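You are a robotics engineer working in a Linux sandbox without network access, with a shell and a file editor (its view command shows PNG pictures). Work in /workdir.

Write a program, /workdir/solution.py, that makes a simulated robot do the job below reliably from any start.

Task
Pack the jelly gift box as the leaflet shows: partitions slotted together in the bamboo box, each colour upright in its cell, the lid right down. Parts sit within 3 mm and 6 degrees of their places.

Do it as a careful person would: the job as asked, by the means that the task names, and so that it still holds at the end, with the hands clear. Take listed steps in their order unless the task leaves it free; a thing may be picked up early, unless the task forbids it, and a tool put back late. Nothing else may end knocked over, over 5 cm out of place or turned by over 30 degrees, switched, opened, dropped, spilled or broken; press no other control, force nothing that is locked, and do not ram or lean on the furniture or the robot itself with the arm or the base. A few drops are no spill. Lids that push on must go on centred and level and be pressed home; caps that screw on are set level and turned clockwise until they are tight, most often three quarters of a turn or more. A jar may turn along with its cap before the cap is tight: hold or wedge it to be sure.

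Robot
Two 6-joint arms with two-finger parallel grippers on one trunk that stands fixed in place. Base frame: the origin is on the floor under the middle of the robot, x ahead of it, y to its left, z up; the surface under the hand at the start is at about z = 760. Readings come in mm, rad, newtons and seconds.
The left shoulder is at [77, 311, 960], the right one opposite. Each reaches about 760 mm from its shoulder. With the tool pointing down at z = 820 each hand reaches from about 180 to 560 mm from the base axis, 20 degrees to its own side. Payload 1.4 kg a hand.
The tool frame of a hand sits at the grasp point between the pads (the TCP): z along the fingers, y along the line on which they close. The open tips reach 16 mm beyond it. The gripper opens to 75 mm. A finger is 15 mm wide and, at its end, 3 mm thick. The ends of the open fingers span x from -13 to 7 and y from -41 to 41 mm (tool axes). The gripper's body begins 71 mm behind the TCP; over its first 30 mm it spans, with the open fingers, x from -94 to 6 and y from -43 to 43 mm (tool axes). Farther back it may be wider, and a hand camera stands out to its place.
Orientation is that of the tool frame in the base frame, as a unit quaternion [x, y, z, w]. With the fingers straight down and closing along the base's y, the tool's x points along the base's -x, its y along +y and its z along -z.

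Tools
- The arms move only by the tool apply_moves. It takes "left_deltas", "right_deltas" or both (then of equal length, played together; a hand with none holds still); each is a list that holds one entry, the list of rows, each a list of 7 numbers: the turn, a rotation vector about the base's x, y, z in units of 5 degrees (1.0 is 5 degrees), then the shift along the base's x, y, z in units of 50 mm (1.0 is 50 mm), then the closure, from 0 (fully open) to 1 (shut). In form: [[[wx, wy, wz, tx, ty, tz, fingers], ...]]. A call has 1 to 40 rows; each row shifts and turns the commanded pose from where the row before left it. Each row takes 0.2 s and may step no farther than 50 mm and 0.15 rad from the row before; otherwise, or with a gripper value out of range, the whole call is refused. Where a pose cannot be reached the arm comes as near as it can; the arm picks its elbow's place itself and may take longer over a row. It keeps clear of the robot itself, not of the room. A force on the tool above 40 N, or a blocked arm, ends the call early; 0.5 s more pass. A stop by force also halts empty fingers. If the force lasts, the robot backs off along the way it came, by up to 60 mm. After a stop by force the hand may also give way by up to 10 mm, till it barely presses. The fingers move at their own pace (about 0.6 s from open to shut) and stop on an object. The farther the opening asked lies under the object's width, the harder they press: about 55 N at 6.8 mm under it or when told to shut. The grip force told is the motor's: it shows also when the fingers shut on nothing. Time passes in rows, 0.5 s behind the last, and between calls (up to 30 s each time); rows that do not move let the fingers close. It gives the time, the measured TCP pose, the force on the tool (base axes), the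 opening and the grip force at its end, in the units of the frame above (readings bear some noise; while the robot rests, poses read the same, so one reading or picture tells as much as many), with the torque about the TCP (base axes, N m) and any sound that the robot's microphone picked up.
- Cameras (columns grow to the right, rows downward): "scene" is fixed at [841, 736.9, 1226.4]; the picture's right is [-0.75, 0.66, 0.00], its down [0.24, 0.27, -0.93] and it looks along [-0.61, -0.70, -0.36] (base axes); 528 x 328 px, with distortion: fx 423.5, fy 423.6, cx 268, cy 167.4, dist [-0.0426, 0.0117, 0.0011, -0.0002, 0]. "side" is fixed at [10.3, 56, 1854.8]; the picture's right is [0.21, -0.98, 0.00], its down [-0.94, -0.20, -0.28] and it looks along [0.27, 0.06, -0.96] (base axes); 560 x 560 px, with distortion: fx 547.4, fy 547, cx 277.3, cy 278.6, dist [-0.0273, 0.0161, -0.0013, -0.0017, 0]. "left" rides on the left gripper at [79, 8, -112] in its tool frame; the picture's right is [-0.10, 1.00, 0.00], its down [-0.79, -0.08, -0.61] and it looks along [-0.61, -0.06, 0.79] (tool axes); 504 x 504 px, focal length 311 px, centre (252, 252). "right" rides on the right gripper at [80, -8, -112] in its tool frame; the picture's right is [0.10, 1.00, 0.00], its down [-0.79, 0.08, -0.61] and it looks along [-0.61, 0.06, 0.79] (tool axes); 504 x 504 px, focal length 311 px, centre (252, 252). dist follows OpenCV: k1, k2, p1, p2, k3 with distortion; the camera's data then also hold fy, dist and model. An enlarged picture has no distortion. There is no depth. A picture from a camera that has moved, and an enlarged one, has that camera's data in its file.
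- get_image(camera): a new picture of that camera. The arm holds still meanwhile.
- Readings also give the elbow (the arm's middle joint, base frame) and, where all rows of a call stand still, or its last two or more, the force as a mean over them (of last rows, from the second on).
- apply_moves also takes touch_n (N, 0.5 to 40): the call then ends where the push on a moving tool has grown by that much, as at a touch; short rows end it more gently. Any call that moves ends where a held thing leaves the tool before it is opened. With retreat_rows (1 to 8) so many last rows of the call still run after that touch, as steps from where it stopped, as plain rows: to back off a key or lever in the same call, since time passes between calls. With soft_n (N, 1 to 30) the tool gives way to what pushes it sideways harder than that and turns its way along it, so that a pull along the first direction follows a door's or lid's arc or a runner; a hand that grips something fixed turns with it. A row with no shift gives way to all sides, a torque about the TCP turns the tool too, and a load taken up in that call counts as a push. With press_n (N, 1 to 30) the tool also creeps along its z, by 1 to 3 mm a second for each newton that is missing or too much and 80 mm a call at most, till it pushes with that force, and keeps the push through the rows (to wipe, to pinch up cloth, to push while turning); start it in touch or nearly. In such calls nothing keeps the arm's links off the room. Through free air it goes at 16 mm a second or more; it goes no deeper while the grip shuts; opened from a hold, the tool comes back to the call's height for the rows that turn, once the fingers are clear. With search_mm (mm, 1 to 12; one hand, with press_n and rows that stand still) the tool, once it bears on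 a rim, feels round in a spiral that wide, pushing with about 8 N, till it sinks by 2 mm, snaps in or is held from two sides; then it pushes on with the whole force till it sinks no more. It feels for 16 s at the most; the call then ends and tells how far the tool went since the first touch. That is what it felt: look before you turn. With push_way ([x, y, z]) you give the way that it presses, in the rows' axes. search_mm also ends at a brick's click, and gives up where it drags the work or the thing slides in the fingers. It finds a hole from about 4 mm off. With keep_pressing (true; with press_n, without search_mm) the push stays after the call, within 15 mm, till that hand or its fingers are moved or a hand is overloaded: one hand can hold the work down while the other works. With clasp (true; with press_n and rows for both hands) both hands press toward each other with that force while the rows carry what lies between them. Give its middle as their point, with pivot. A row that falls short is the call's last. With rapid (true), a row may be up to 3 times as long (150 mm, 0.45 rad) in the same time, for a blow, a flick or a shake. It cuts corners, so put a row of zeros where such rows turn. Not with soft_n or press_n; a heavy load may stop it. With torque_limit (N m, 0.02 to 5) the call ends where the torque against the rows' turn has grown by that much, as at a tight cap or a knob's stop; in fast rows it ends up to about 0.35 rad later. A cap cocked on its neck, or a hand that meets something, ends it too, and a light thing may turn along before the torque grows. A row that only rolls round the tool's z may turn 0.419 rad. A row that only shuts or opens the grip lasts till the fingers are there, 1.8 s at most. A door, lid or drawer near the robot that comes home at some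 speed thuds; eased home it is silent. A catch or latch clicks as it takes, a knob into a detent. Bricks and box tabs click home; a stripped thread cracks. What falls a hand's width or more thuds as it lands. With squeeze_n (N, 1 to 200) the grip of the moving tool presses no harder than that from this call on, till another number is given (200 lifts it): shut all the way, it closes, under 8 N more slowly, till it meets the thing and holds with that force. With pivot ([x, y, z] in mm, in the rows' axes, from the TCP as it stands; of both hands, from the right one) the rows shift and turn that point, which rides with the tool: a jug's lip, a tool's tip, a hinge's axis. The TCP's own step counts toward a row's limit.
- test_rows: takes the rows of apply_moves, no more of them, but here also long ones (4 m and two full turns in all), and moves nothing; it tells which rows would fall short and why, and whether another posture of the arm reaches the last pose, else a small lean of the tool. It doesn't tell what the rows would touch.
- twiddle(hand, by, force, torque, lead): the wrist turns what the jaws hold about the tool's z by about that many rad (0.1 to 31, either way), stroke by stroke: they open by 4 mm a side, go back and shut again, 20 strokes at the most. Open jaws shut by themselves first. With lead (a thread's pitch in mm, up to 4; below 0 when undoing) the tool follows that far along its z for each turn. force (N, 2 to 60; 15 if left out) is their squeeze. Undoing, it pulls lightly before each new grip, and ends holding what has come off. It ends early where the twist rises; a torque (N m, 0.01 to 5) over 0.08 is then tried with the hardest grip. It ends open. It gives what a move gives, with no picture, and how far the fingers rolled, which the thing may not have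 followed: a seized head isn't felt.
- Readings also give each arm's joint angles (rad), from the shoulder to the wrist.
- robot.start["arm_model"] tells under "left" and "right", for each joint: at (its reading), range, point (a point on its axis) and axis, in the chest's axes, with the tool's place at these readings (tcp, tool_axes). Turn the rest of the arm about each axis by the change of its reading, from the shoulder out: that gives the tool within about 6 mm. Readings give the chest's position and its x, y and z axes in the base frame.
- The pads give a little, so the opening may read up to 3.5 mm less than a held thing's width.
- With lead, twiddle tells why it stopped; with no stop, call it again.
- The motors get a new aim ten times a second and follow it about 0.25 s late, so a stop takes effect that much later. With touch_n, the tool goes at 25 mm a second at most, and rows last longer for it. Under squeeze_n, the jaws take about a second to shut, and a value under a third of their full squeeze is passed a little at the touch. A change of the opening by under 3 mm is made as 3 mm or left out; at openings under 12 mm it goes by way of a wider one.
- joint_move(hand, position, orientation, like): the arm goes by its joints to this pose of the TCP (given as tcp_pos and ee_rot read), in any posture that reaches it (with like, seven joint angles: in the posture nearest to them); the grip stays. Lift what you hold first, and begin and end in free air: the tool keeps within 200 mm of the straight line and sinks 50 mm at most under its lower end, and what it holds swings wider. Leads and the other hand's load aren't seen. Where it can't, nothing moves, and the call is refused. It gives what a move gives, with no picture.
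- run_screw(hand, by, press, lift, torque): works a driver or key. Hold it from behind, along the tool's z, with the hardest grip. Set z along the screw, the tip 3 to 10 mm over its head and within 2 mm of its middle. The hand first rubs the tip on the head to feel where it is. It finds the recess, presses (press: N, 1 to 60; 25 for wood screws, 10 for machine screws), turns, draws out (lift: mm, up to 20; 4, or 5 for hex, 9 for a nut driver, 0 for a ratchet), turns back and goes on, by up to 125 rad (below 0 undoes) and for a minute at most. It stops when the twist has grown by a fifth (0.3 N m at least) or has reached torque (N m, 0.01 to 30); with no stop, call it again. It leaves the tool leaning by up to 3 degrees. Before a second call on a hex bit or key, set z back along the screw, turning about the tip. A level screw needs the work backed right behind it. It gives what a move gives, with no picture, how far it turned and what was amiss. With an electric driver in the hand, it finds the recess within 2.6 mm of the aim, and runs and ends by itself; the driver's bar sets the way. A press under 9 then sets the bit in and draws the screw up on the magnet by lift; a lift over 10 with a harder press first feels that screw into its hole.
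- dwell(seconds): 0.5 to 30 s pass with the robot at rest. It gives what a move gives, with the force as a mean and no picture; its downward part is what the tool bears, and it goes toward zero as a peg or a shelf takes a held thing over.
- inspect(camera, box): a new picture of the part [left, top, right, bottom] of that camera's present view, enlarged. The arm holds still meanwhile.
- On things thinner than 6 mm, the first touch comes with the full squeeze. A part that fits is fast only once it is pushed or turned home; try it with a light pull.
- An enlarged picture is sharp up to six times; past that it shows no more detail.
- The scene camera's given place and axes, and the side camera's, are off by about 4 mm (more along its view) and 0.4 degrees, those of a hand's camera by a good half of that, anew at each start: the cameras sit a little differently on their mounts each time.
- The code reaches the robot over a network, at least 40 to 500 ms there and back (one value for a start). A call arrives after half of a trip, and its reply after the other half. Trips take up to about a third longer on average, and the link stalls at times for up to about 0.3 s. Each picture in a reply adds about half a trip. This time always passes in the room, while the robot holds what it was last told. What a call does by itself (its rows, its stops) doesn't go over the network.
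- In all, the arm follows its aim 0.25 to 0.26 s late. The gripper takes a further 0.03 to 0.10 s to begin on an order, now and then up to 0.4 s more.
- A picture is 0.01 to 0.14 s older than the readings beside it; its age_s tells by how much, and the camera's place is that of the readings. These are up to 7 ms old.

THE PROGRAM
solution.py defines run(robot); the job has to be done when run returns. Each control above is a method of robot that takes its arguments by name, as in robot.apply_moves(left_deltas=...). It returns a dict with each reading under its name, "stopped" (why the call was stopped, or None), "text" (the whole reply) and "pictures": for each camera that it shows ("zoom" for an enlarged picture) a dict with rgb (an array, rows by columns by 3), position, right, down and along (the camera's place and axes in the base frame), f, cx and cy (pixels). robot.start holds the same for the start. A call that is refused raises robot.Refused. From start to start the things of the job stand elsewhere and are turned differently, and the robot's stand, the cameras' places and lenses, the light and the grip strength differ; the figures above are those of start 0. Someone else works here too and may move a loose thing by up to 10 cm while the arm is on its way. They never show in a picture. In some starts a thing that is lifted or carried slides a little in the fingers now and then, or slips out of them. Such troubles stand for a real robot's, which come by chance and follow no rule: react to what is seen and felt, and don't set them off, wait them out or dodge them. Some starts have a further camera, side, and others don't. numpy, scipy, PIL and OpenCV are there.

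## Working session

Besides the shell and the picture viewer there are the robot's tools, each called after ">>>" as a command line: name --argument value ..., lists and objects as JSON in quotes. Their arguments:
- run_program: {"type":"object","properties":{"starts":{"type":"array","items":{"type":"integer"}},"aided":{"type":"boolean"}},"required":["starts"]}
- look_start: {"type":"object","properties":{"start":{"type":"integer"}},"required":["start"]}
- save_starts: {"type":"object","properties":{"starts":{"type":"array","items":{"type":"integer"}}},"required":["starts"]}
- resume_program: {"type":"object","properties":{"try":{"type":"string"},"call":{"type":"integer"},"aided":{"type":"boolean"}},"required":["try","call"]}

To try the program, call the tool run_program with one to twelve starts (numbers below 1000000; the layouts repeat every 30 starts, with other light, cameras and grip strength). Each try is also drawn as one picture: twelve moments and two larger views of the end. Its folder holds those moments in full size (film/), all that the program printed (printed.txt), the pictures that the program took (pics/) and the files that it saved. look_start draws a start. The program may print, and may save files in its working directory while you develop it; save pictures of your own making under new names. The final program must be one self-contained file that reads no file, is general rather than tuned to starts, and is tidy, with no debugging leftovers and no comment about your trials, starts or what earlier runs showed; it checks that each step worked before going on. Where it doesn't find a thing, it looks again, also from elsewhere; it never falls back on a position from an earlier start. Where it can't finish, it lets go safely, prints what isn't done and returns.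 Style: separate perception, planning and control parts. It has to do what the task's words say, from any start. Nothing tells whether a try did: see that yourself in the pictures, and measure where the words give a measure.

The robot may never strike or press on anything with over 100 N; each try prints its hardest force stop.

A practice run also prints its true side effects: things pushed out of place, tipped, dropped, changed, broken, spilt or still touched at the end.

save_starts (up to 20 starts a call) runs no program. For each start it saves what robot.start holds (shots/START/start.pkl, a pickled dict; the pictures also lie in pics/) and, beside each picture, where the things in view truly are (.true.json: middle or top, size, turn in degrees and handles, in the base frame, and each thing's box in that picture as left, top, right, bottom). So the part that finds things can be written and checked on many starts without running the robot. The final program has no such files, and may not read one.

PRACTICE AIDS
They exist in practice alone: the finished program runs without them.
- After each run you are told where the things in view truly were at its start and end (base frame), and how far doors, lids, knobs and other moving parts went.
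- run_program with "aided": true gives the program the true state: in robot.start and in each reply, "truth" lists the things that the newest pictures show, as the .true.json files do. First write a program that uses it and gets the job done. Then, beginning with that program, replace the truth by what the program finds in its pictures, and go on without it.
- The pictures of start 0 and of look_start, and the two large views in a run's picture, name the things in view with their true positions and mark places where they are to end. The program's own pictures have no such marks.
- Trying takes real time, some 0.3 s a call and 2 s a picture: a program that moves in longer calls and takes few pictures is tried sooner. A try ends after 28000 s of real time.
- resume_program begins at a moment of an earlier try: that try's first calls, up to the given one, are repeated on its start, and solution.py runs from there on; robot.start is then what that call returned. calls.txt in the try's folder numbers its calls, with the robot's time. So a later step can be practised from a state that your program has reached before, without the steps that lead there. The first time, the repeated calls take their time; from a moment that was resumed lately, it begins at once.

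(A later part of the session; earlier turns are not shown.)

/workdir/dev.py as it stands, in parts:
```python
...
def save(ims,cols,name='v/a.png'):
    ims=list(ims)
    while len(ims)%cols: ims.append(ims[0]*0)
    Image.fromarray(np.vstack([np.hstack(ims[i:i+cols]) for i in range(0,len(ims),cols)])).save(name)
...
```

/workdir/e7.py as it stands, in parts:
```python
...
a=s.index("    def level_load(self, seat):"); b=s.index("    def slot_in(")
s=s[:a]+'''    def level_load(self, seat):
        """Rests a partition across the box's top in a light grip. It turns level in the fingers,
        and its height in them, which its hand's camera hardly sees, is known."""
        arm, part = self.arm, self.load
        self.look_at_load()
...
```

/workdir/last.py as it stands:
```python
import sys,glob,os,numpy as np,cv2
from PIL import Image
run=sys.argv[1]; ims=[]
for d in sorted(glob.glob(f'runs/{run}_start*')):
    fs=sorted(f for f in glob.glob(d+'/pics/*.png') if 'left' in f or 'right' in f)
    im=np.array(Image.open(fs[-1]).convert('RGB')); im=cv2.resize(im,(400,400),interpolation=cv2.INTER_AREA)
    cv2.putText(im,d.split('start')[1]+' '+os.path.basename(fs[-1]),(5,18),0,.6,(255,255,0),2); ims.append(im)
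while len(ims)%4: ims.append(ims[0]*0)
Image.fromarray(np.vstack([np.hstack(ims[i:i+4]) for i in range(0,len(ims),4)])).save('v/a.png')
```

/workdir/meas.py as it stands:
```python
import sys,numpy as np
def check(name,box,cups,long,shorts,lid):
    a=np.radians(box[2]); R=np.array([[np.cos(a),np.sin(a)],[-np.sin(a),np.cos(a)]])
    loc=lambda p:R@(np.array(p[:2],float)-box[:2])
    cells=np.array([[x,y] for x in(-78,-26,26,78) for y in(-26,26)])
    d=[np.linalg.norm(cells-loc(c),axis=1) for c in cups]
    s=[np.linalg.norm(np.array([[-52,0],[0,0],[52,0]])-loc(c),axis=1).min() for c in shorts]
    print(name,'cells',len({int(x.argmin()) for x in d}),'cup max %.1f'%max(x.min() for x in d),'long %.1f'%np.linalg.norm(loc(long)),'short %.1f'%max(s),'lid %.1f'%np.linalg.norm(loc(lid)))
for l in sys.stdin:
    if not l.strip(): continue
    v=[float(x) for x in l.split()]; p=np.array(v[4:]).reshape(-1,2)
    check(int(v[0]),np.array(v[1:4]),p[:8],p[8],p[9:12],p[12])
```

View /workdir/v/a.png

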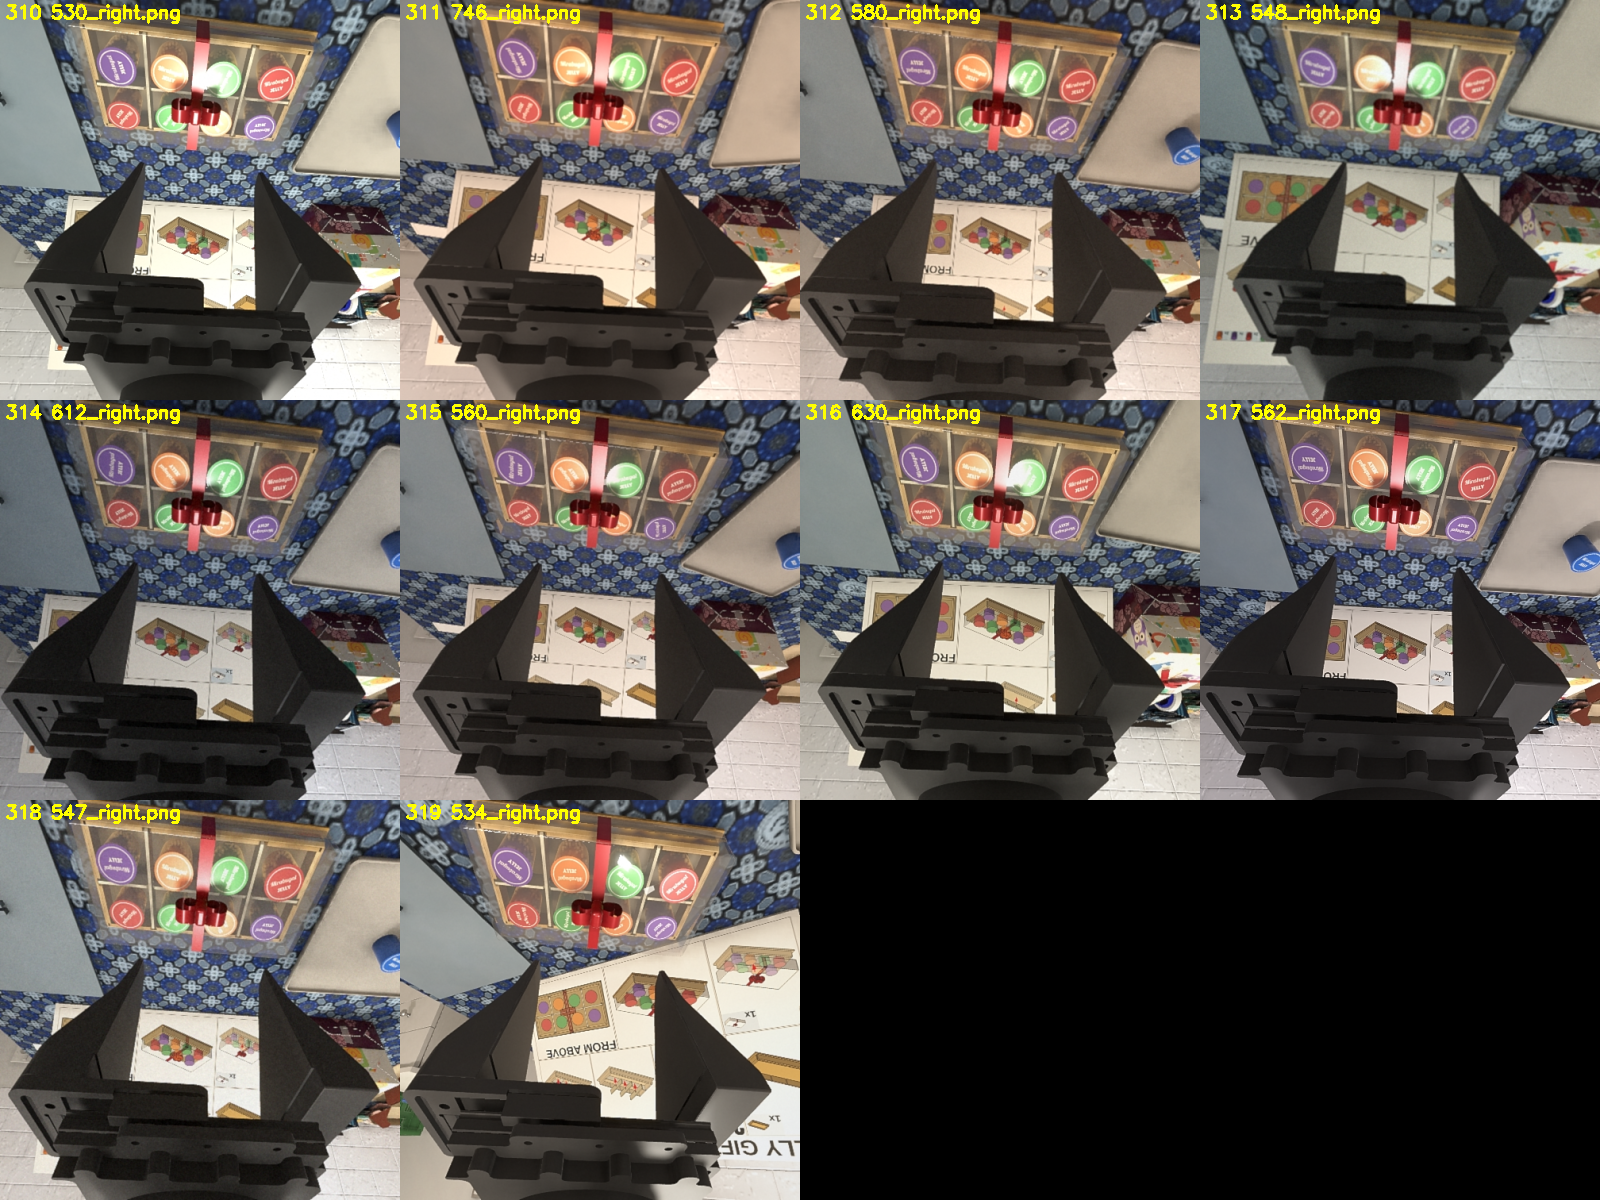

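>>> run_program --starts '[320,321,322,323,324,325,326,327,328,329]'

```text
start 320: the program ran to its end; ended at 988 s after 481 calls; force stops 0; side effects: none; picture: runs/051_start320/film.png
truly, at the start (base frame, mm): bamboo box middle [464.0, -41.0, 773.0], turned -81.0 degrees; jelly cup middle [311.0, 287.0, 783.0], turned -90.0 degrees; jelly cup middle [310.0, 220.0, 783.0], turned -50.0 degrees; jelly cup middle [310.0, 153.0, 783.0], turned -10.0 degrees; jelly cup middle [378.0, 287.0, 783.0], turned 30.0 degrees; jelly cup middle [377.0, 153.0, 783.0], turned 110.0 degrees; jelly cup middle [440.0, 295.0, 783.0], turned -76.0 degrees; jelly cup middle [444.0, 220.0, 783.0], turned -170.0 degrees; jelly cup middle [444.0, 153.0, 783.0], turned -130.0 degrees; long partition middle [378.0, -320.0, 777.0], turned -90.0 degrees; short partition middle [276.0, -320.0, 777.0], turned -90.0 degrees; short partition middle [310.0, -320.0, 777.0], turned -90.0 degrees; short partition middle [344.0, -320.0, 777.0], turned -90.0 degrees; clear lid middle [483.0, -320.0, 799.0], turned -90.0 degrees; blue jelly cup middle [377.0, 220.0, 783.0], turned 70.0 degrees; jelly tray middle [377.0, 220.0, 766.0], turned -90.0 degrees
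truly, at the end (base frame, mm): bamboo box middle [366.0, -52.0, 773.0], turned -90.0 degrees; jelly cup middle [391.0, -25.0, 784.0], turned -133.0 degrees; jelly cup middle [394.0, 26.0, 784.0], turned -73.0 degrees; jelly cup middle [391.0, -128.0, 784.0], turned -33.0 degrees; jelly cup middle [341.0, -25.0, 784.0], turned -18.0 degrees; jelly cup middle [341.0, -77.0, 784.0], turned 81.0 degrees; jelly cup middle [341.0, 27.0, 784.0], turned -121.0 degrees; jelly cup middle [392.0, -76.0, 784.0], turned 152.0 degrees; jelly cup middle [340.0, -128.0, 784.0], turned -166.0 degrees; long partition middle [367.0, -52.0, 776.0], turned 90.0 degrees; short partition middle [366.0, -103.0, 776.0], turned 0.0 degrees; short partition middle [366.0, -52.0, 776.0], turned 0.0 degrees; short partition middle [366.0, 0.0, 776.0], turned 0.0 degrees; clear lid middle [367.0, -50.0, 798.0], turned -90.0 degrees; blue jelly cup middle [377.0, 220.0, 783.0], turned 70.0 degrees; partition board middle [406.0, -320.0, 767.0], turned -90.0 degrees

start 321: the program ran to its end; ended at 1211 s after 530 calls; force stops 0; side effects: none; picture: runs/051_start321/film.png
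truly, at the start (base frame, mm): bamboo box middle [517.0, -100.0, 773.0], turned -174.0 degrees; jelly cup middle [418.0, 235.0, 783.0], turned -89.0 degrees; jelly cup middle [419.0, 168.0, 783.0], turned -49.0 degrees; jelly cup middle [420.0, 101.0, 783.0], turned -9.0 degrees; jelly cup middle [485.0, 237.0, 783.0], turned 31.0 degrees; jelly cup middle [487.0, 103.0, 783.0], turned 111.0 degrees; jelly cup middle [552.0, 238.0, 783.0], turned 151.0 degrees; jelly cup middle [553.0, 171.0, 783.0], turned -169.0 degrees; jelly cup middle [554.0, 104.0, 783.0], turned -129.0 degrees; long partition middle [479.0, -317.0, 777.0], turned -91.0 degrees; short partition middle [377.0, -316.0, 777.0], turned -91.0 degrees; short partition middle [411.0, -316.0, 777.0], turned -91.0 degrees; short partition middle [445.0, -317.0, 777.0], turned -91.0 degrees; clear lid middle [622.0, -346.0, 799.0], turned -176.0 degrees; blue jelly cup middle [486.0, 170.0, 783.0], turned 71.0 degrees; jelly tray middle [486.0, 170.0, 766.0], turned -89.0 degrees
truly, at the end (base frame, mm): bamboo box middle [421.0, -51.0, 773.0], turned -92.0 degrees; jelly cup middle [393.0, -77.0, 784.0], turned -132.0 degrees; jelly cup middle [449.0, 26.0, 784.0], turned -68.0 degrees; jelly cup middle [444.0, -130.0, 784.0], turned -44.0 degrees; jelly cup middle [394.0, -24.0, 784.0], turned -9.0 degrees; jelly cup middle [447.0, -26.0, 784.0], turned 86.0 degrees; jelly cup middle [396.0, 27.0, 784.0], turned 115.0 degrees; jelly cup middle [445.0, -78.0, 784.0], turned 162.0 degrees; jelly cup middle [391.0, -127.0, 784.0], turned -163.0 degrees; long partition middle [421.0, -51.0, 776.0], turned 88.0 degrees; short partition middle [419.0, -103.0, 776.0], turned -2.0 degrees; short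 partition middle [422.0, 1.0, 776.0], turned -2.0 degrees; short partition middle [421.0, -51.0, 776.0], turned -2.0 degrees; clear lid middle [422.0, -51.0, 798.0], turned -92.0 degrees; partition board middle [507.0, -318.0, 767.0], turned -91.0 degrees; blue jelly cup middle [484.0, 176.0, 783.0], turned 70.0 degrees
Trying again: the green cup is not where it was

start 322: the program ran to its end; ended at 1270 s after 664 calls; force stops 0; side effects: none; picture: runs/051_start322/film.png
truly, at the start (base frame, mm): bamboo box middle [338.0, -89.0, 773.0], turned -89.0 degrees; jelly cup middle [199.0, 221.0, 783.0], turned -82.0 degrees; jelly cup middle [208.0, 154.0, 783.0], turned -42.0 degrees; jelly cup middle [217.0, 88.0, 783.0], turned -2.0 degrees; jelly cup middle [265.0, 230.0, 783.0], turned 38.0 degrees; jelly cup middle [283.0, 97.0, 783.0], turned 118.0 degrees; jelly cup middle [341.0, 224.0, 783.0], turned 100.0 degrees; jelly cup middle [340.0, 172.0, 783.0], turned -162.0 degrees; jelly cup middle [349.0, 106.0, 783.0], turned -122.0 degrees; long partition middle [278.0, -370.0, 777.0], turned -90.0 degrees; short partition middle [176.0, -370.0, 777.0], turned -90.0 degrees; short partition middle [210.0, -370.0, 777.0], turned -90.0 degrees; short partition middle [244.0, -370.0, 777.0], turned -90.0 degrees; clear lid middle [383.0, -370.0, 799.0], turned -90.0 degrees; partition board middle [305.0, -370.0, 767.0], turned -90.0 degrees; blue jelly cup middle [274.0, 163.0, 783.0], turned 78.0 degrees
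truly, at the end (base frame, mm): bamboo box middle [341.0, -88.0, 773.0], turned -88.0 degrees; jelly cup middle [365.0, -61.0, 784.0], turned -131.0 degrees; jelly cup middle [363.0, -10.0, 784.0], turned -64.0 degrees; jelly cup middle [370.0, -165.0, 784.0], turned -46.0 degrees; jelly cup middle [366.0, -113.0, 784.0], turned 4.0 degrees; jelly cup middle [315.0, -115.0, 784.0], turned 101.0 degrees; jelly cup middle [312.0, -12.0, 784.0], turned 64.0 degrees; jelly cup middle [313.0, -63.0, 784.0], turned -173.0 degrees; jelly cup middle [317.0, -167.0, 784.0], turned -148.0 degrees; long partition middle [341.0, -88.0, 776.0], turned 92.0 degrees; short partition middle [343.0, -140.0, 776.0], turned -178.0 degrees; short partition middle [342.0, -89.0, 776.0], turned 2.0 degrees; short partition middle [339.0, -36.0, 776.0], turned 2.0 degrees; clear lid middle [340.0, -87.0, 798.0], turned -88.0 degrees; partition board middle [323.0, -369.0, 767.0], turned -90.0 degrees; blue jelly cup middle [274.0, 163.0, 783.0], turned 78.0 degrees
Trying again: the green cup does not come to rest over its seat

start 323: the program ran to its end; ended at 1066 s after 817 calls; force stops 0; side effects: none; picture: runs/051_start323/film.png
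truly, at the start (base frame, mm): bamboo box middle [347.0, -49.0, 773.0], turned -86.0 degrees; jelly cup middle [190.0, 271.0, 783.0], turned 77.0 degrees; jelly cup middle [200.0, 209.0, 783.0], turned -54.0 degrees; jelly cup middle [196.0, 142.0, 783.0], turned -14.0 degrees; jelly cup middle [271.0, 271.0, 783.0], turned 26.0 degrees; jelly cup middle [262.0, 137.0, 783.0], turned 106.0 degrees; jelly cup middle [345.0, 260.0, 783.0], turned -39.0 degrees; jelly cup middle [334.0, 200.0, 783.0], turned -174.0 degrees; jelly cup middle [329.0, 133.0, 783.0], turned -134.0 degrees; long partition middle [285.0, -312.0, 777.0], turned -90.0 degrees; short partition middle [183.0, -312.0, 777.0], turned -90.0 degrees; short partition middle [217.0, -312.0, 777.0], turned -90.0 degrees; short partition middle [251.0, -312.0, 777.0], turned -90.0 degrees; clear lid middle [390.0, -312.0, 799.0], turned -90.0 degrees; partition board middle [312.0, -312.0, 767.0], turned -90.0 degrees; blue jelly cup middle [267.0, 204.0, 783.0], turned 66.0 degrees
truly, at the end (base frame, mm): bamboo box middle [347.0, -49.0, 773.0], turned -87.0 degrees; jelly cup middle [371.0, -22.0, 784.0], turned 31.0 degrees; jelly cup middle [370.0, 30.0, 784.0], turned -96.0 degrees; jelly cup middle [317.0, 27.0, 784.0], turned -61.0 degrees; jelly cup middle [321.0, -26.0, 784.0], turned -17.0 degrees; jelly cup middle [322.0, -77.0, 784.0], turned 90.0 degrees; jelly cup middle [378.0, -125.0, 784.0], turned -84.0 degrees; jelly cup middle [375.0, -74.0, 784.0], turned 157.0 degrees; jelly cup middle [327.0, -129.0, 784.0], turned -160.0 degrees; long partition middle [348.0, -50.0, 776.0], turned 93.0 degrees; short partition middle [351.0, -102.0, 776.0], turned 3.0 degrees; short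 partition middle [347.0, -50.0, 776.0], turned 3.0 degrees; short partition middle [344.0, 2.0, 776.0], turned 4.0 degrees; clear lid middle [347.0, -50.0, 798.0], turned -87.0 degrees; partition board middle [340.0, -311.0, 767.0], turned -89.0 degrees; blue jelly cup middle [267.0, 204.0, 783.0], turned 66.0 degrees
Trying again: the green cup is not where it was
Trying again: the left arm fell short
Trying again: the right arm stopped: stopped in row 11 (right hand): the held thing left the tool; the commanded pose is now the measured one
Going on, although the lid is not in the hand

start 324: the program ran to its end; ended at 1112 s after 470 calls; force stops 0; side effects: none; picture: runs/051_start324/film.png
truly, at the start (base frame, mm): bamboo box middle [488.0, -8.0, 773.0], turned -109.0 degrees; jelly cup middle [368.0, 353.0, 783.0], turned -96.0 degrees; jelly cup middle [360.0, 286.0, 783.0], turned -56.0 degrees; jelly cup middle [353.0, 219.0, 783.0], turned -16.0 degrees; jelly cup middle [434.0, 345.0, 783.0], turned 24.0 degrees; jelly cup middle [420.0, 212.0, 783.0], turned 104.0 degrees; jelly cup middle [501.0, 338.0, 783.0], turned 144.0 degrees; jelly cup middle [494.0, 272.0, 783.0], turned -176.0 degrees; jelly cup middle [496.0, 195.0, 783.0], turned 58.0 degrees; long partition middle [432.0, -276.0, 777.0], turned -92.0 degrees; short partition middle [330.0, -273.0, 777.0], turned -92.0 degrees; short partition middle [364.0, -274.0, 777.0], turned -92.0 degrees; short partition middle [398.0, -275.0, 777.0], turned -92.0 degrees; clear lid middle [537.0, -279.0, 799.0], turned -92.0 degrees; blue jelly cup middle [427.0, 279.0, 783.0], turned 64.0 degrees; partition board middle [459.0, -277.0, 767.0], turned -92.0 degrees
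truly, at the end (base frame, mm): bamboo box middle [404.0, -3.0, 773.0], turned -91.0 degrees; jelly cup middle [378.0, -29.0, 784.0], turned -150.0 degrees; jelly cup middle [432.0, 74.0, 784.0], turned -85.0 degrees; jelly cup middle [427.0, -81.0, 784.0], turned -48.0 degrees; jelly cup middle [378.0, 23.0, 784.0], turned -24.0 degrees; jelly cup middle [430.0, 22.0, 784.0], turned 80.0 degrees; jelly cup middle [378.0, 75.0, 784.0], turned 104.0 degrees; jelly cup middle [429.0, -30.0, 784.0], turned 147.0 degrees; jelly cup middle [376.0, -81.0, 784.0], turned 21.0 degrees; long partition middle [404.0, -4.0, 776.0], turned -91.0 degrees; short partition middle [403.0, -56.0, 776.0], turned 179.0 degrees; short partition middle [404.0, -4.0, 776.0], turned 179.0 degrees; short partition middle [405.0, 48.0, 776.0], turned 179.0 degrees; clear lid middle [403.0, -3.0, 798.0], turned -91.0 degrees; blue jelly cup middle [427.0, 279.0, 783.0], turned 64.0 degrees; jelly tray middle [427.0, 279.0, 766.0], turned -96.0 degrees

start 325: the program ran to its end; ended at 1226 s after 630 calls; force stops 0; side effects: none; picture: runs/051_start325/film.png
truly, at the start (base frame, mm): bamboo box middle [509.0, -165.0, 773.0], turned -90.0 degrees; jelly cup middle [353.0, 160.0, 783.0], turned -92.0 degrees; jelly cup middle [350.0, 93.0, 783.0], turned -52.0 degrees; jelly cup middle [348.0, 26.0, 783.0], turned -12.0 degrees; jelly cup middle [420.0, 157.0, 783.0], turned 28.0 degrees; jelly cup middle [414.0, 24.0, 783.0], turned 108.0 degrees; jelly cup middle [487.0, 155.0, 783.0], turned 148.0 degrees; jelly cup middle [484.0, 88.0, 783.0], turned -172.0 degrees; jelly cup middle [481.0, 21.0, 783.0], turned -132.0 degrees; long partition middle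 [417.0, -420.0, 777.0], turned -92.0 degrees; short partition middle [315.0, -415.0, 777.0], turned -92.0 degrees; short partition middle [349.0, -417.0, 777.0], turned -92.0 degrees; short partition middle [383.0, -418.0, 777.0], turned -92.0 degrees; clear lid middle [555.0, -452.0, 799.0], turned -8.0 degrees; partition board middle [443.0, -421.0, 767.0], turned -92.0 degrees; blue jelly cup middle [417.0, 90.0, 783.0], turned 68.0 degrees
truly, at the end (base frame, mm): bamboo box middle [398.0, -149.0, 773.0], turned -92.0 degrees; jelly cup middle [425.0, -124.0, 784.0], turned -127.0 degrees; jelly cup middle [427.0, -72.0, 784.0], turned -63.0 degrees; jelly cup middle [420.0, -227.0, 784.0], turned -43.0 degrees; jelly cup middle [422.0, -176.0, 784.0], turned -17.0 degrees; jelly cup middle [371.0, -173.0, 784.0], turned 82.0 degrees; jelly cup middle [374.0, -70.0, 784.0], turned 116.0 degrees; jelly cup middle [374.0, -122.0, 784.0], turned 160.0 degrees; jelly cup middle [369.0, -225.0, 784.0], turned -172.0 degrees; long partition middle [399.0, -148.0, 776.0], turned 88.0 degrees; short partition middle [397.0, -201.0, 776.0], turned -3.0 degrees; short partition middle [399.0, -148.0, 776.0], turned -2.0 degrees; short partition middle [400.0, -97.0, 776.0], turned -2.0 degrees; clear lid middle [399.0, -148.0, 798.0], turned 88.0 degrees; partition board middle [445.0, -421.0, 767.0], turned -92.0 degrees; blue jelly cup middle [417.0, 90.0, 783.0], turned 68.0 degrees
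Trying again: the orange cup is not where it was

start 326: the program ran to its end; ended at 836 s after 430 calls; force stops 0; side effects: none; picture: runs/051_start326/film.png
truly, at the start (base frame, mm): bamboo box middle [405.0, 0.0, 773.0], turned 178.0 degrees; jelly cup middle [333.0, 407.0, 783.0], turned -101.0 degrees; jelly cup middle [321.0, 341.0, 783.0], turned -61.0 degrees; jelly cup middle [308.0, 275.0, 783.0], turned -21.0 degrees; jelly cup middle [399.0, 394.0, 783.0], turned 19.0 degrees; jelly cup middle [374.0, 262.0, 783.0], turned 99.0 degrees; jelly cup middle [465.0, 381.0, 783.0], turned 139.0 degrees; jelly cup middle [452.0, 316.0, 783.0], turned 179.0 degrees; jelly cup middle [440.0, 250.0, 783.0], turned -141.0 degrees; long partition middle [378.0, -219.0, 777.0], turned -88.0 degrees; short partition middle [276.0, -223.0, 777.0], turned -88.0 degrees; short partition middle [310.0, -222.0, 777.0], turned -88.0 degrees; short partition middle [344.0, -221.0, 777.0], turned -88.0 degrees; clear lid middle [483.0, -216.0, 799.0], turned -88.0 degrees; partition board middle [405.0, -219.0, 767.0], turned -88.0 degrees; blue jelly cup middle [386.0, 328.0, 783.0], turned 59.0 degrees
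truly, at the end (base frame, mm): bamboo box middle [407.0, 3.0, 773.0], turned 179.0 degrees; jelly cup middle [432.0, -22.0, 784.0], turned -165.0 degrees; jelly cup middle [329.0, 32.0, 784.0], turned -117.0 degrees; jelly cup middle [486.0, 27.0, 784.0], turned -48.0 degrees; jelly cup middle [434.0, 29.0, 784.0], turned -32.0 degrees; jelly cup middle [382.0, 30.0, 784.0], turned 64.0 degrees; jelly cup middle [328.0, -19.0, 784.0], turned 76.0 degrees; jelly cup middle [380.0, -21.0, 784.0], turned 130.0 degrees; jelly cup middle [484.0, -24.0, 784.0], turned -172.0 degrees; long partition middle [408.0, 3.0, 776.0], turned 179.0 degrees; short partition middle [459.0, 2.0, 776.0], turned -92.0 degrees; short partition middle [407.0, 3.0, 776.0], turned -91.0 degrees; short partition middle [355.0, 4.0, 776.0], turned -91.0 degrees; clear lid middle [408.0, 4.0, 798.0], turned -1.0 degrees; blue jelly cup middle [386.0, 328.0, 783.0], turned 59.0 degrees; jelly tray middle [386.0, 328.0, 766.0], turned -101.0 degrees

start 327: the program ran to its end; ended at 1441 s after 659 calls; force stops 0; side effects: none; picture: runs/051_start327/film.png
truly, at the start (base frame, mm): bamboo box middle [443.0, -126.0, 773.0], turned -89.0 degrees; jelly cup middle [292.0, -4.0, 779.0], turned 177.0 degrees; jelly cup middle [315.0, 119.0, 783.0], turned -48.0 degrees; jelly cup middle [317.0, 52.0, 783.0], turned -8.0 degrees; jelly cup middle [380.0, 189.0, 783.0], turned 32.0 degrees; jelly cup middle [384.0, 55.0, 783.0], turned 112.0 degrees; jelly cup middle [447.0, 191.0, 783.0], turned 152.0 degrees; jelly cup middle [467.0, 127.0, 783.0], turned -35.0 degrees; jelly cup middle [465.0, 59.0, 783.0], turned 89.0 degrees; long partition middle [378.0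, -420.0, 777.0], turned -90.0 degrees; short partition middle [276.0, -420.0, 777.0], turned -90.0 degrees; short partition middle [310.0, -420.0, 777.0], turned -90.0 degrees; short partition middle [344.0, -420.0, 777.0], turned -90.0 degrees; clear lid middle [483.0, -420.0, 799.0], turned -90.0 degrees; partition board middle [405.0, -420.0, 767.0], turned -90.0 degrees; blue jelly cup middle [382.0, 122.0, 783.0], turned 72.0 degrees
truly, at the end (base frame, mm): bamboo box middle [395.0, -148.0, 773.0], turned -90.0 degrees; jelly cup middle [368.0, -174.0, 784.0], turned 165.0 degrees; jelly cup middle [420.0, -70.0, 784.0], turned -59.0 degrees; jelly cup middle [422.0, -225.0, 784.0], turned -41.0 degrees; jelly cup middle [370.0, -122.0, 784.0], turned -3.0 degrees; jelly cup middle [420.0, -122.0, 784.0], turned 80.0 degrees; jelly cup middle [369.0, -70.0, 784.0], turned 117.0 degrees; jelly cup middle [421.0, -174.0, 784.0], turned -79.0 degrees; jelly cup middle [370.0, -226.0, 784.0], turned 47.0 degrees; long partition middle [396.0, -148.0, 776.0], turned 90.0 degrees; short partition middle [396.0, -200.0, 776.0], turned 0.0 degrees; short partition middle [396.0, -148.0, 776.0], turned 0.0 degrees; short partition middle [395.0, -96.0, 776.0], turned 1.0 degrees; clear lid middle [396.0, -147.0, 798.0], turned -90.0 degrees; partition board middle [406.0, -420.0, 767.0], turned -90.0 degrees; blue jelly cup middle [382.0, 122.0, 783.0], turned 72.0 degrees
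Trying again: the orange cup is not where it was

start 328: the program ran to its end; ended at 1150 s after 541 calls; force stops 0; side effects: none; picture: runs/051_start328/film.png
truly, at the start (base frame, mm): bamboo box middle [538.0, -49.0, 773.0], turned -88.0 degrees; jelly cup middle [421.0, 271.0, 783.0], turned -90.0 degrees; jelly cup middle [422.0, 204.0, 783.0], turned -50.0 degrees; jelly cup middle [422.0, 137.0, 783.0], turned -10.0 degrees; jelly cup middle [481.0, 282.0, 783.0], turned -101.0 degrees; jelly cup middle [483.0, 119.0, 783.0], turned -151.0 degrees; jelly cup middle [555.0, 272.0, 783.0], turned 150.0 degrees; jelly cup middle [574.0, 203.0, 783.0], turned 12.0 degrees; jelly cup middle [556.0, 138.0, 783.0], turned -130.0 degrees; long partition middle [479.0, -304.0, 777.0], turned -90.0 degrees; short partition middle [377.0, -304.0, 777.0], turned -90.0 degrees; short partition middle [411.0, -304.0, 777.0], turned -90.0 degrees; short partition middle [445.0, -304.0, 777.0], turned -90.0 degrees; clear lid middle [584.0, -303.0, 799.0], turned -90.0 degrees; partition board middle [506.0, -303.0, 767.0], turned -90.0 degrees; blue jelly cup middle [489.0, 204.0, 783.0], turned 70.0 degrees
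truly, at the end (base frame, mm): bamboo box middle [422.0, -36.0, 773.0], turned -90.0 degrees; jelly cup middle [448.0, -10.0, 784.0], turned -121.0 degrees; jelly cup middle [447.0, 43.0, 784.0], turned -68.0 degrees; jelly cup middle [450.0, -114.0, 784.0], turned -44.0 degrees; jelly cup middle [396.0, -9.0, 784.0], turned -142.0 degrees; jelly cup middle [396.0, -62.0, 784.0], turned -175.0 degrees; jelly cup middle [396.0, 42.0, 784.0], turned 113.0 degrees; jelly cup middle [448.0, -62.0, 784.0], turned -20.0 degrees; jelly cup middle [398.0, -113.0, 784.0], turned -160.0 degrees; long partition middle [422.0, -36.0, 776.0], turned 90.0 degrees; short partition middle [423.0, -88.0, 776.0], turned 0.0 degrees; short partition middle [422.0, 15.0, 776.0], turned 0.0 degrees; short partition middle [423.0, -36.0, 776.0], turned 0.0 degrees; clear lid middle [423.0, -35.0, 798.0], turned -90.0 degrees; partition board middle [506.0, -303.0, 767.0], turned -90.0 degrees; blue jelly cup middle [489.0, 204.0, 783.0], turned 70.0 degrees

start 329: the program ran to its end; ended at 916 s after 468 calls; force stops 0; side effects: none; picture: runs/051_start329/film.png
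truly, at the start (base frame, mm): bamboo box middle [409.0, 33.0, 773.0], turned -81.0 degrees; jelly cup middle [249.0, 353.0, 783.0], turned -87.0 degrees; jelly cup middle [252.0, 286.0, 783.0], turned -47.0 degrees; jelly cup middle [255.0, 219.0, 783.0], turned -7.0 degrees; jelly cup middle [316.0, 356.0, 783.0], turned 33.0 degrees; jelly cup middle [322.0, 222.0, 783.0], turned 113.0 degrees; jelly cup middle [383.0, 359.0, 783.0], turned 153.0 degrees; jelly cup middle [386.0, 292.0, 783.0], turned -167.0 degrees; jelly cup middle [389.0, 225.0, 783.0], turned -127.0 degrees; long partition middle [328.0, -270.0, 777.0], turned -90.0 degrees; short partition middle [226.0, -270.0, 777.0], turned -90.0 degrees; short partition middle [260.0, -270.0, 777.0], turned -90.0 degrees; short partition middle [294.0, -270.0, 777.0], turned -90.0 degrees; clear lid middle [433.0, -270.0, 799.0], turned -90.0 degrees; partition board middle [355.0, -270.0, 767.0], turned -90.0 degrees; blue jelly cup middle [319.0, 289.0, 783.0], turned 73.0 degrees
truly, at the end (base frame, mm): bamboo box middle [411.0, 35.0, 773.0], turned -81.0 degrees; jelly cup middle [431.0, 65.0, 784.0], turned -122.0 degrees; jelly cup middle [423.0, 117.0, 784.0], turned -52.0 degrees; jelly cup middle [449.0, -38.0, 784.0], turned -47.0 degrees; jelly cup middle [381.0, 56.0, 784.0], turned -20.0 degrees; jelly cup middle [389.0, 6.0, 784.0], turned 86.0 degrees; jelly cup middle [372.0, 107.0, 784.0], turned 109.0 degrees; jelly cup middle [440.0, 13.0, 784.0], turned 155.0 degrees; jelly cup middle [397.0, -45.0, 784.0], turned -162.0 degrees; long partition middle [411.0, 35.0, 776.0], turned -81.0 degrees; short partition middle [419.0, -16.0, 776.0], turned -171.0 degrees; short partition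 middle [411.0, 35.0, 776.0], turned -171.0 degrees; short partition middle [402.0, 87.0, 776.0], turned -171.0 degrees; clear lid middle [410.0, 36.0, 798.0], turned -81.0 degrees; blue jelly cup middle [319.0, 289.0, 783.0], turned 73.0 degrees; jelly tray middle [319.0, 289.0, 766.0], turned -87.0 degrees
Trying again: the short partition is not where it was
```

```bash
cd /workdir && grep -n "not seen in the hand" -B25 -A12 solution.py | sed -n 1,90p; grep -n -i "thud\|left the tool\|leaves\|slip" runs/049_*/calls.txt runs/050_*/calls.txt | head; head -5 runs/050_start311/calls.txt
```

```text
1448-            pushed += min(distance - gone, 12)
1449-            arm.slide(flat(pushed, 0, 0) @ start, 3)
1450-        arm.slide(flat(arm.pose[0, 3] - start[0, 3] - 3, 0, 0) @ start, 3)
1451-        self.load.origin = arm.pose @ self.held
1452-
1453-    def note_loss(self, part, pose):
1454-        part.stop = None
1455-        if part.shape in self.strays:
1456-            self.strays[part.shape].insert(0, pose[:2, 3])
1457-
1458-    def check_hold(self):
1459-        least, most = HANDLING[self.load.shape].widths
1460-        if not least < self.arm.opening < most:
1461-            part, self.load = self.load, None
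1462-            self.note_loss(part, self.arm.pose @ self.held)
1463-            self.arm.grip(HANDLING[part.shape].release)
1464-            raise Trouble("the %s is not in the hand" % part.name)
1465-
1466-    def track_load(self, view):
1467-        """Brings the pose of the part in the hand up to date."""
1468-        shape, guess = self.load.shape, self.arm.pose @ self.held
1469-        pose = track(view, shape, guess, (IN_THE_HAND[shape], 8), (AFTER_A_SLIP[shape], 24))
1470-        if pose is None:
1471-            self.unseen += 1
1472-            if self.unseen == 1 and shape in (CUP, LID):
1473:                raise Trouble("the %s is not seen in the hand" % self.load.name)
1474-            pose = guess                            # the fingers' opening tells that it is still there
1475-        self.load.pose, self.held = pose, inv(self.arm.pose) @ pose
1476-
1477-    def look_at_load(self):
1478-        self.check_hold()
1479-        view = self.arm.look()
1480-        self.track_load(view)
1481-        self.track_box(view, [self.load])
1482-
1483-    # ---- Setting it in ----
1484-
1485-    def carry_over(self):
1 4.6 s apply_moves
2 8.3 s apply_moves
3 8.6 s get_image
4 14.3 s apply_moves
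5 14.6 s get_image
```

```bash
cd /workdir && python meas.py <<'E'
320 366 -52 -90 391 -25 394 26 391 -128 341 -25 341 -77 341 27 392 -76 340 -128 367 -52 366 -103 366 -52 366 0 367 -50
321 421 -51 -92 393 -77 449 26 444 -130 394 -24 447 -26 396 27 445 -78 391 -127 421 -51 419 -103 422 1 421 -51 422 -51
322 341 -88 -88 365 -61 363 -10 370 -165 366 -113 315 -115 312 -12 313 -63 317 -167 341 -88 343 -140 342 -89 339 -36 340 -87
323 347 -49 -87 371 -22 370 30 317 27 321 -26 322 -77 378 -125 375 -74 327 -129 348 -50 351 -102 347 -50 344 2 347 -50
324 404 -3 -91 378 -29 432 74 427 -81 378 23 430 22 378 75 429 -30 376 -81 404 -4 403 -56 404 -4 405 48 403 -3
325 398 -149 -92 425 -124 427 -72 420 -227 422 -176 371 -173 374 -70 374 -122 369 -225 399 -148 397 -201 399 -148 400 -97 399 -148
326 407 3 179 432 -22 329 32 486 27 434 29 382 30 328 -19 380 -21 484 -24 408 3 459 2 407 3 355 4 408 4
327 395 -148 -90 368 -174 420 -70 422 -225 370 -122 420 -122 369 -70 421 -174 370 -226 396 -148 396 -200 396 -148 395 -96 396 -147
328 422 -36 -90 448 -10 447 43 450 -114 396 -9 396 -62 396 42 448 -62 398 -113 422 -36 423 -88 422 15 423 -36 423 -35
329 411 35 -81 431 65 423 117 449 -38 381 56 389 6 372 107 440 13 397 -45 411 35 419 -16 411 35 402 87 410 36
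E
python last.py 051; cat runs/051_start323/printed.txt; tail -70 runs/051_start323/calls.txt | tr '\n' ';'; ls runs/051_start323/pics/*.png | tail -22
```

```text
320 cells 8 cup max 2.2 long 1.0 short 1.0 lid 2.2
321 cells 8 cup max 1.9 long 0.0 short 0.8 lid 1.0
322 cells 8 cup max 1.9 long 0.0 short 1.4 lid 1.4
323 cells 8 cup max 2.1 long 1.4 short 1.7 lid 1.0
324 cells 8 cup max 1.7 long 1.0 short 1.0 lid 1.0
325 cells 8 cup max 1.5 long 1.4 short 1.4 lid 1.4
326 cells 8 cup max 2.7 long 1.0 short 0.1 lid 1.4
327 cells 8 cup max 1.4 long 1.0 short 1.0 lid 1.4
328 cells 8 cup max 2.2 long 0.0 short 1.0 lid 1.4
329 cells 8 cup max 1.7 long 0.0 short 1.1 lid 1.4
Trying again: the green cup is not where it was
Trying again: the left arm fell short
Trying again: the right arm stopped: stopped in row 11 (right hand): the held thing left the tool; the commanded pose is now the measured one
Going on, although the lid is not in the hand
748 955.4 s apply_moves;749 955.5 s get_image;750 959.6 s apply_moves;751 961.9 s apply_moves;752 963.2 s apply_moves;753 964.2 s apply_moves;754 964.4 s test_rows;755 966.4 s apply_moves;756 966.5 s get_image;757 970.8 s apply_moves;758 970.9 s get_image;759 975.4 s test_rows;760 975.5 s test_rows;761 976.5 s apply_moves;762 981.3 s apply_moves;763 981.4 s get_image;764 984.0 s apply_moves;765 985.8 s apply_moves;766 988.0 s apply_moves;767 990.2 s apply_moves;768 993.7 s apply_moves;769 996.3 s apply_moves;770 998.8 s apply_moves;771 1000.4 s apply_moves;772 1002.8 s apply_moves;773 1005.6 s apply_moves;774 1005.7 s get_image;775 1006.1 s test_rows;776 1007.9 s apply_moves;777 1008.0 s get_image;778 1010.3 s apply_moves;779 1010.4 s get_image;780 1010.7 s test_rows;781 1012.5 s apply_moves;782 1012.6 s get_image;783 1015.2 s apply_moves;784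 1015.3 s get_image;785 1015.6 s test_rows;786 1017.7 s apply_moves;787 1017.8 s get_image;788 1020.6 s apply_moves;789 1020.7 s get_image;790 1021.0 s test_rows;791 1023.0 s apply_moves;792 1023.1 s get_image;793 1024.3 s apply_moves;794 1028.7 s apply_moves;795 1028.8 s get_image;796 1029.8 s test_rows;797 1030.8 s apply_moves;798 1033.2 s apply_moves;799 1033.3 s get_image;800 1035.9 s apply_moves;801 1037.7 s apply_moves;802 1039.9 s apply_moves;803 1042.1 s apply_moves;804 1042.2 s test_rows;805 1042.3 s test_rows;806 1044.5 s apply_moves;807 1047.8 s apply_moves;808 1047.9 s get_image;809 1050.4 s apply_moves;810 1050.5 s get_image;811 1055.4 s apply_moves;812 1056.6 s apply_moves;813 1059.0 s apply_moves;814 1059.1 s test_rows;815 1061.5 s apply_moves;816 1061.7 s get_image;817 1065.9 s apply_moves;runs/051_start323/pics/778_left.png
runs/051_start323/pics/782_right.png
runs/051_start323/pics/786_right.png
runs/051_start323/pics/795_right.png
runs/051_start323/pics/799_right.png
runs/051_start323/pics/801_right.png
runs/051_start323/pics/808_right.png
runs/051_start323/pics/810_right.png
runs/051_start323/pics/815_right.png
runs/051_start323/pics/827_right.png
runs/051_start323/pics/830_right.png
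runs/051_start323/pics/832_right.png
runs/051_start323/pics/835_right.png
runs/051_start323/pics/837_right.png
runs/051_start323/pics/840_right.png
runs/051_start323/pics/842_right.png
runs/051_start323/pics/845_right.png
runs/051_start323/pics/848_right.png
runs/051_start323/pics/852_right.png
runs/051_start323/pics/861_right.png
runs/051_start323/pics/863_right.png
runs/051_start323/pics/870_right.png
```

View /workdir/v/a.png

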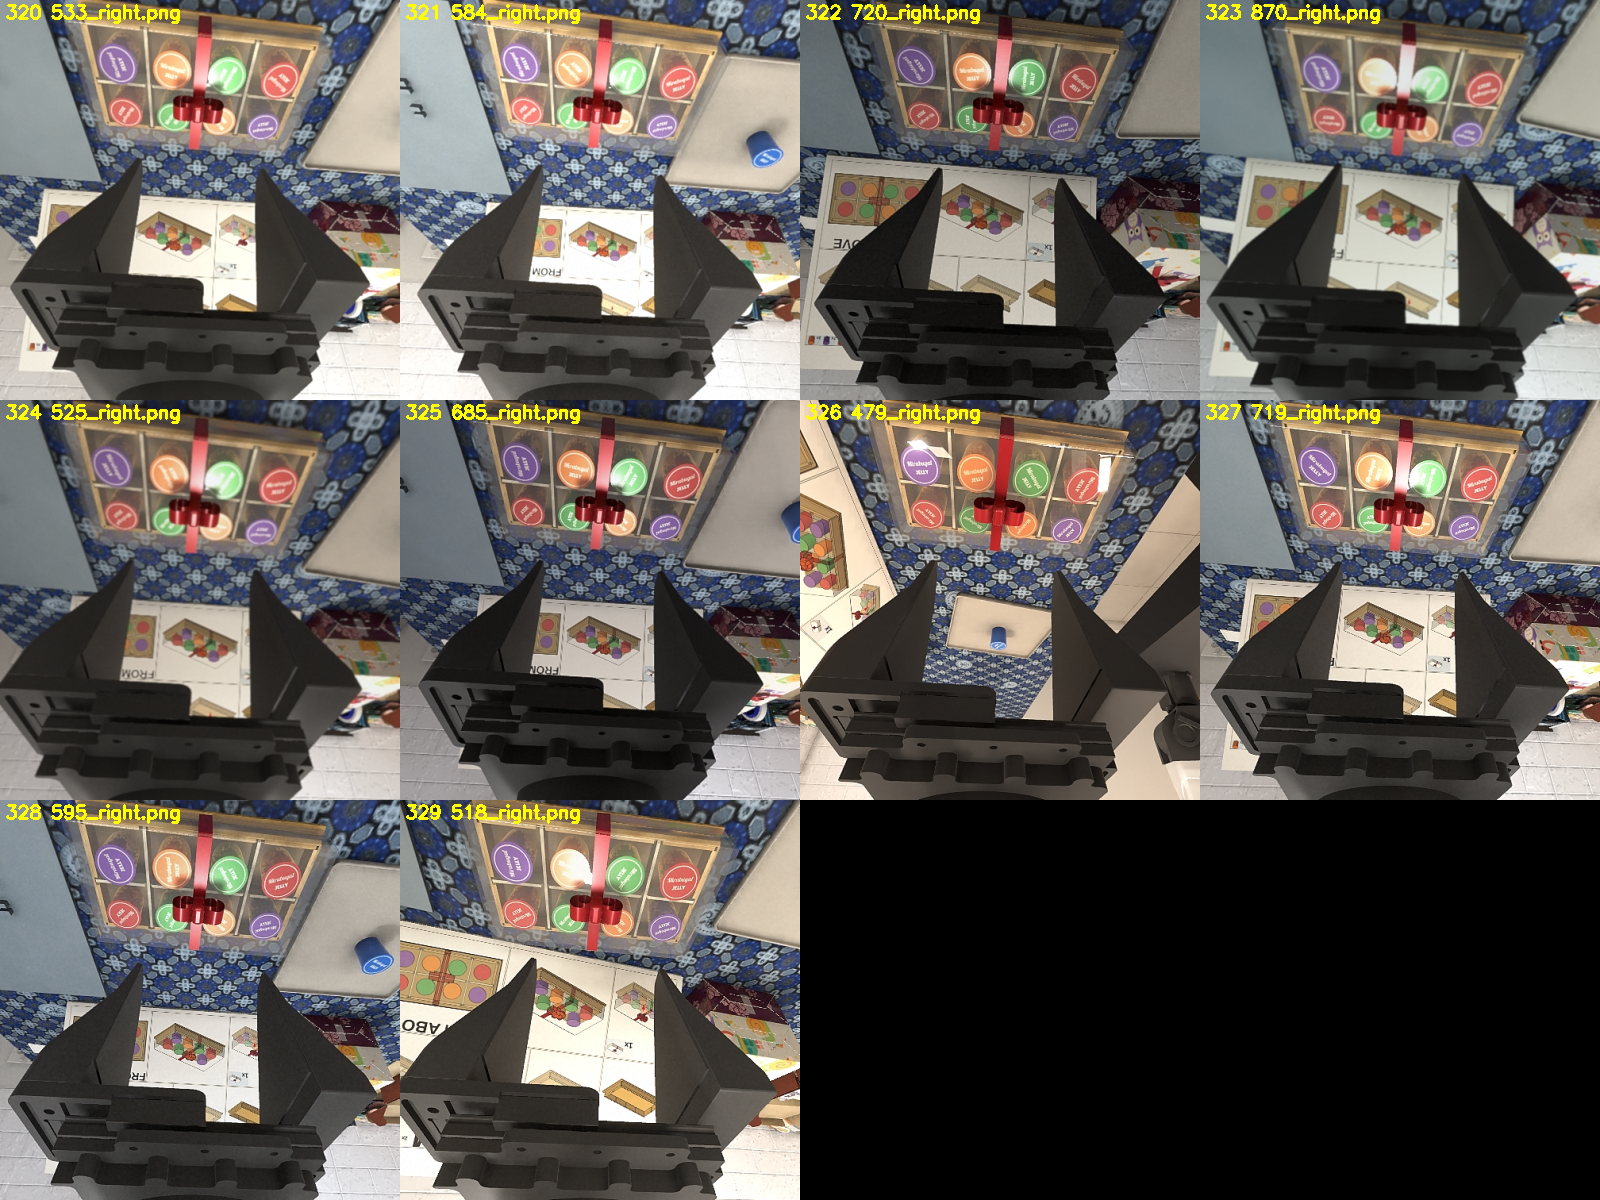

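View /workdir/runs/051_start323/film.png

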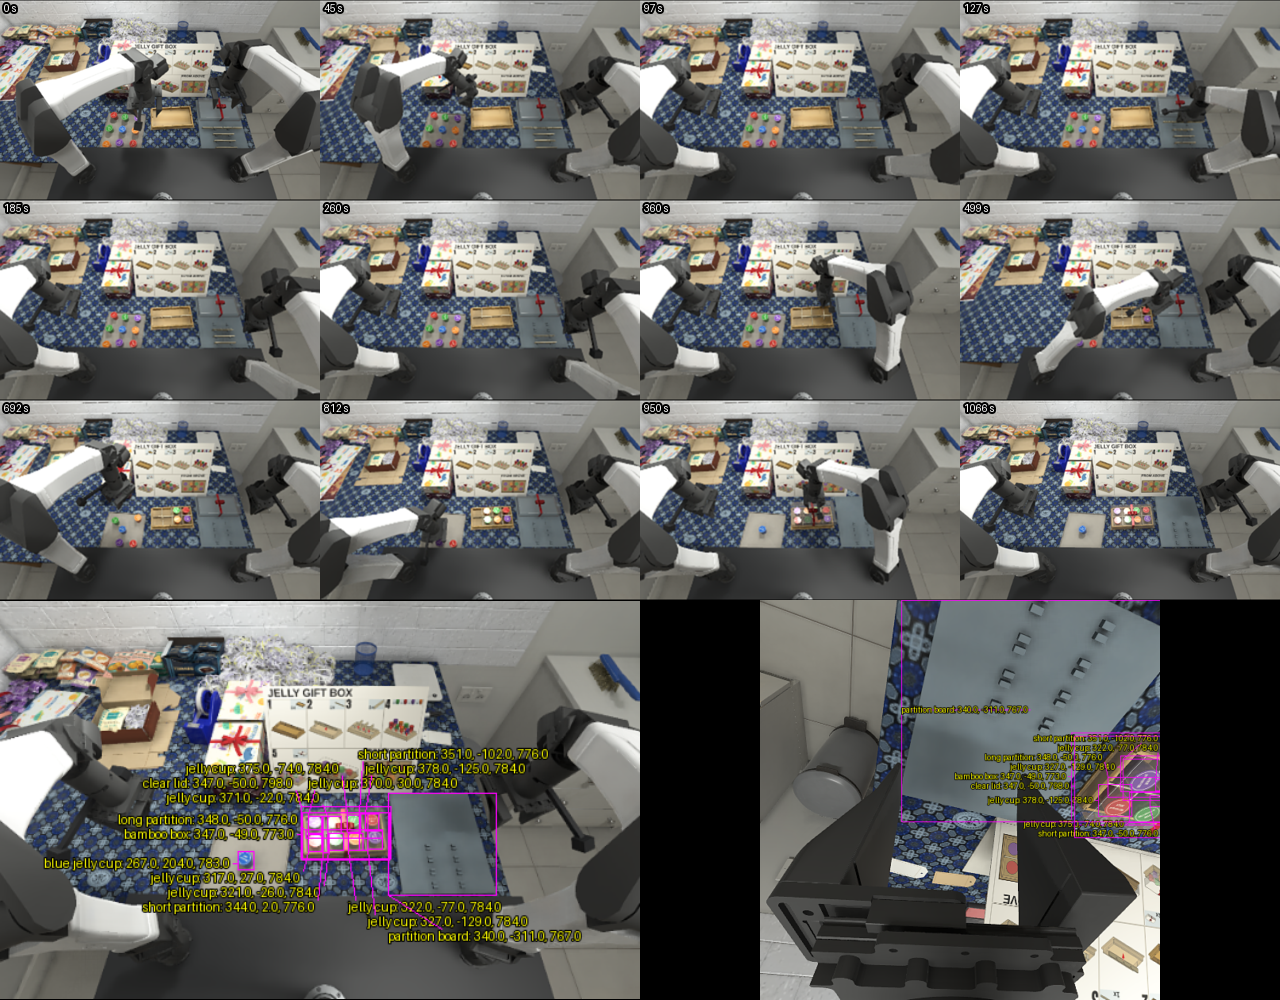

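```bash
cd /workdir && python - <<'E'
import numpy as np,cv2,glob,os
from PIL import Image
ims=[]
for n in (795,799,801,808,810,815,827,830):
    im=cv2.resize(np.array(Image.open(f'runs/051_start323/pics/{n}_right.png').convert('RGB')),(380,380),interpolation=cv2.INTER_AREA)
    cv2.putText(im,str(n),(5,18),0,.6,(255,255,0),2); ims.append(im)
Image.fromarray(np.vstack([np.hstack(ims[i:i+4]) for i in (0,4)])).save('v/a.png')
ims=[]
for f in sorted(glob.glob('runs/051_start321/film/*.png')):
    im=np.array(Image.open(f).convert('RGB')); h,w=im.shape[:2]
    im=cv2.resize(im[int(h*.25):int(h*.8),int(w*.25):int(w*.8)],(400,250),interpolation=cv2.INTER_CUBIC)
    cv2.putText(im,os.path.basename(f),(5,18),0,.6,(255,255,0),2); ims.append(im)
Image.fromarray(np.vstack([np.hstack(ims[i:i+4]) for i in (0,4,8)])).save('v/b.png')
E
md5sum solution.py runs/051_start323/solution.py; grep -n "open(\|truth\|pickle\|imwrite\|\.save(" solution.py; sed -n 1,25p solution.py
```

```text
e06ecd54ca8eaff1469a25f5c85345a8  solution.py
e06ecd54ca8eaff1469a25f5c85345a8  runs/051_start323/solution.py
"""Packs the jelly gift box: partitions, then cups by colour, then the lid.

Lengths are in mm and angles in radians, unless a name says degrees. A pose is a 4x4 matrix.
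The parts of this file: geometry, shapes, perception, planning, control, and the job itself.
"""
import re
from dataclasses import dataclass
from functools import cache
from itertools import islice

import cv2
import numpy as np
from numpy.linalg import inv, norm
from scipy.optimize import least_squares
from scipy.spatial import ConvexHull
from scipy.spatial.transform import Rotation

DEG = np.pi / 180
TABLE = 760.0


class Trouble(Exception):
    """A step did not come out as planned."""
```

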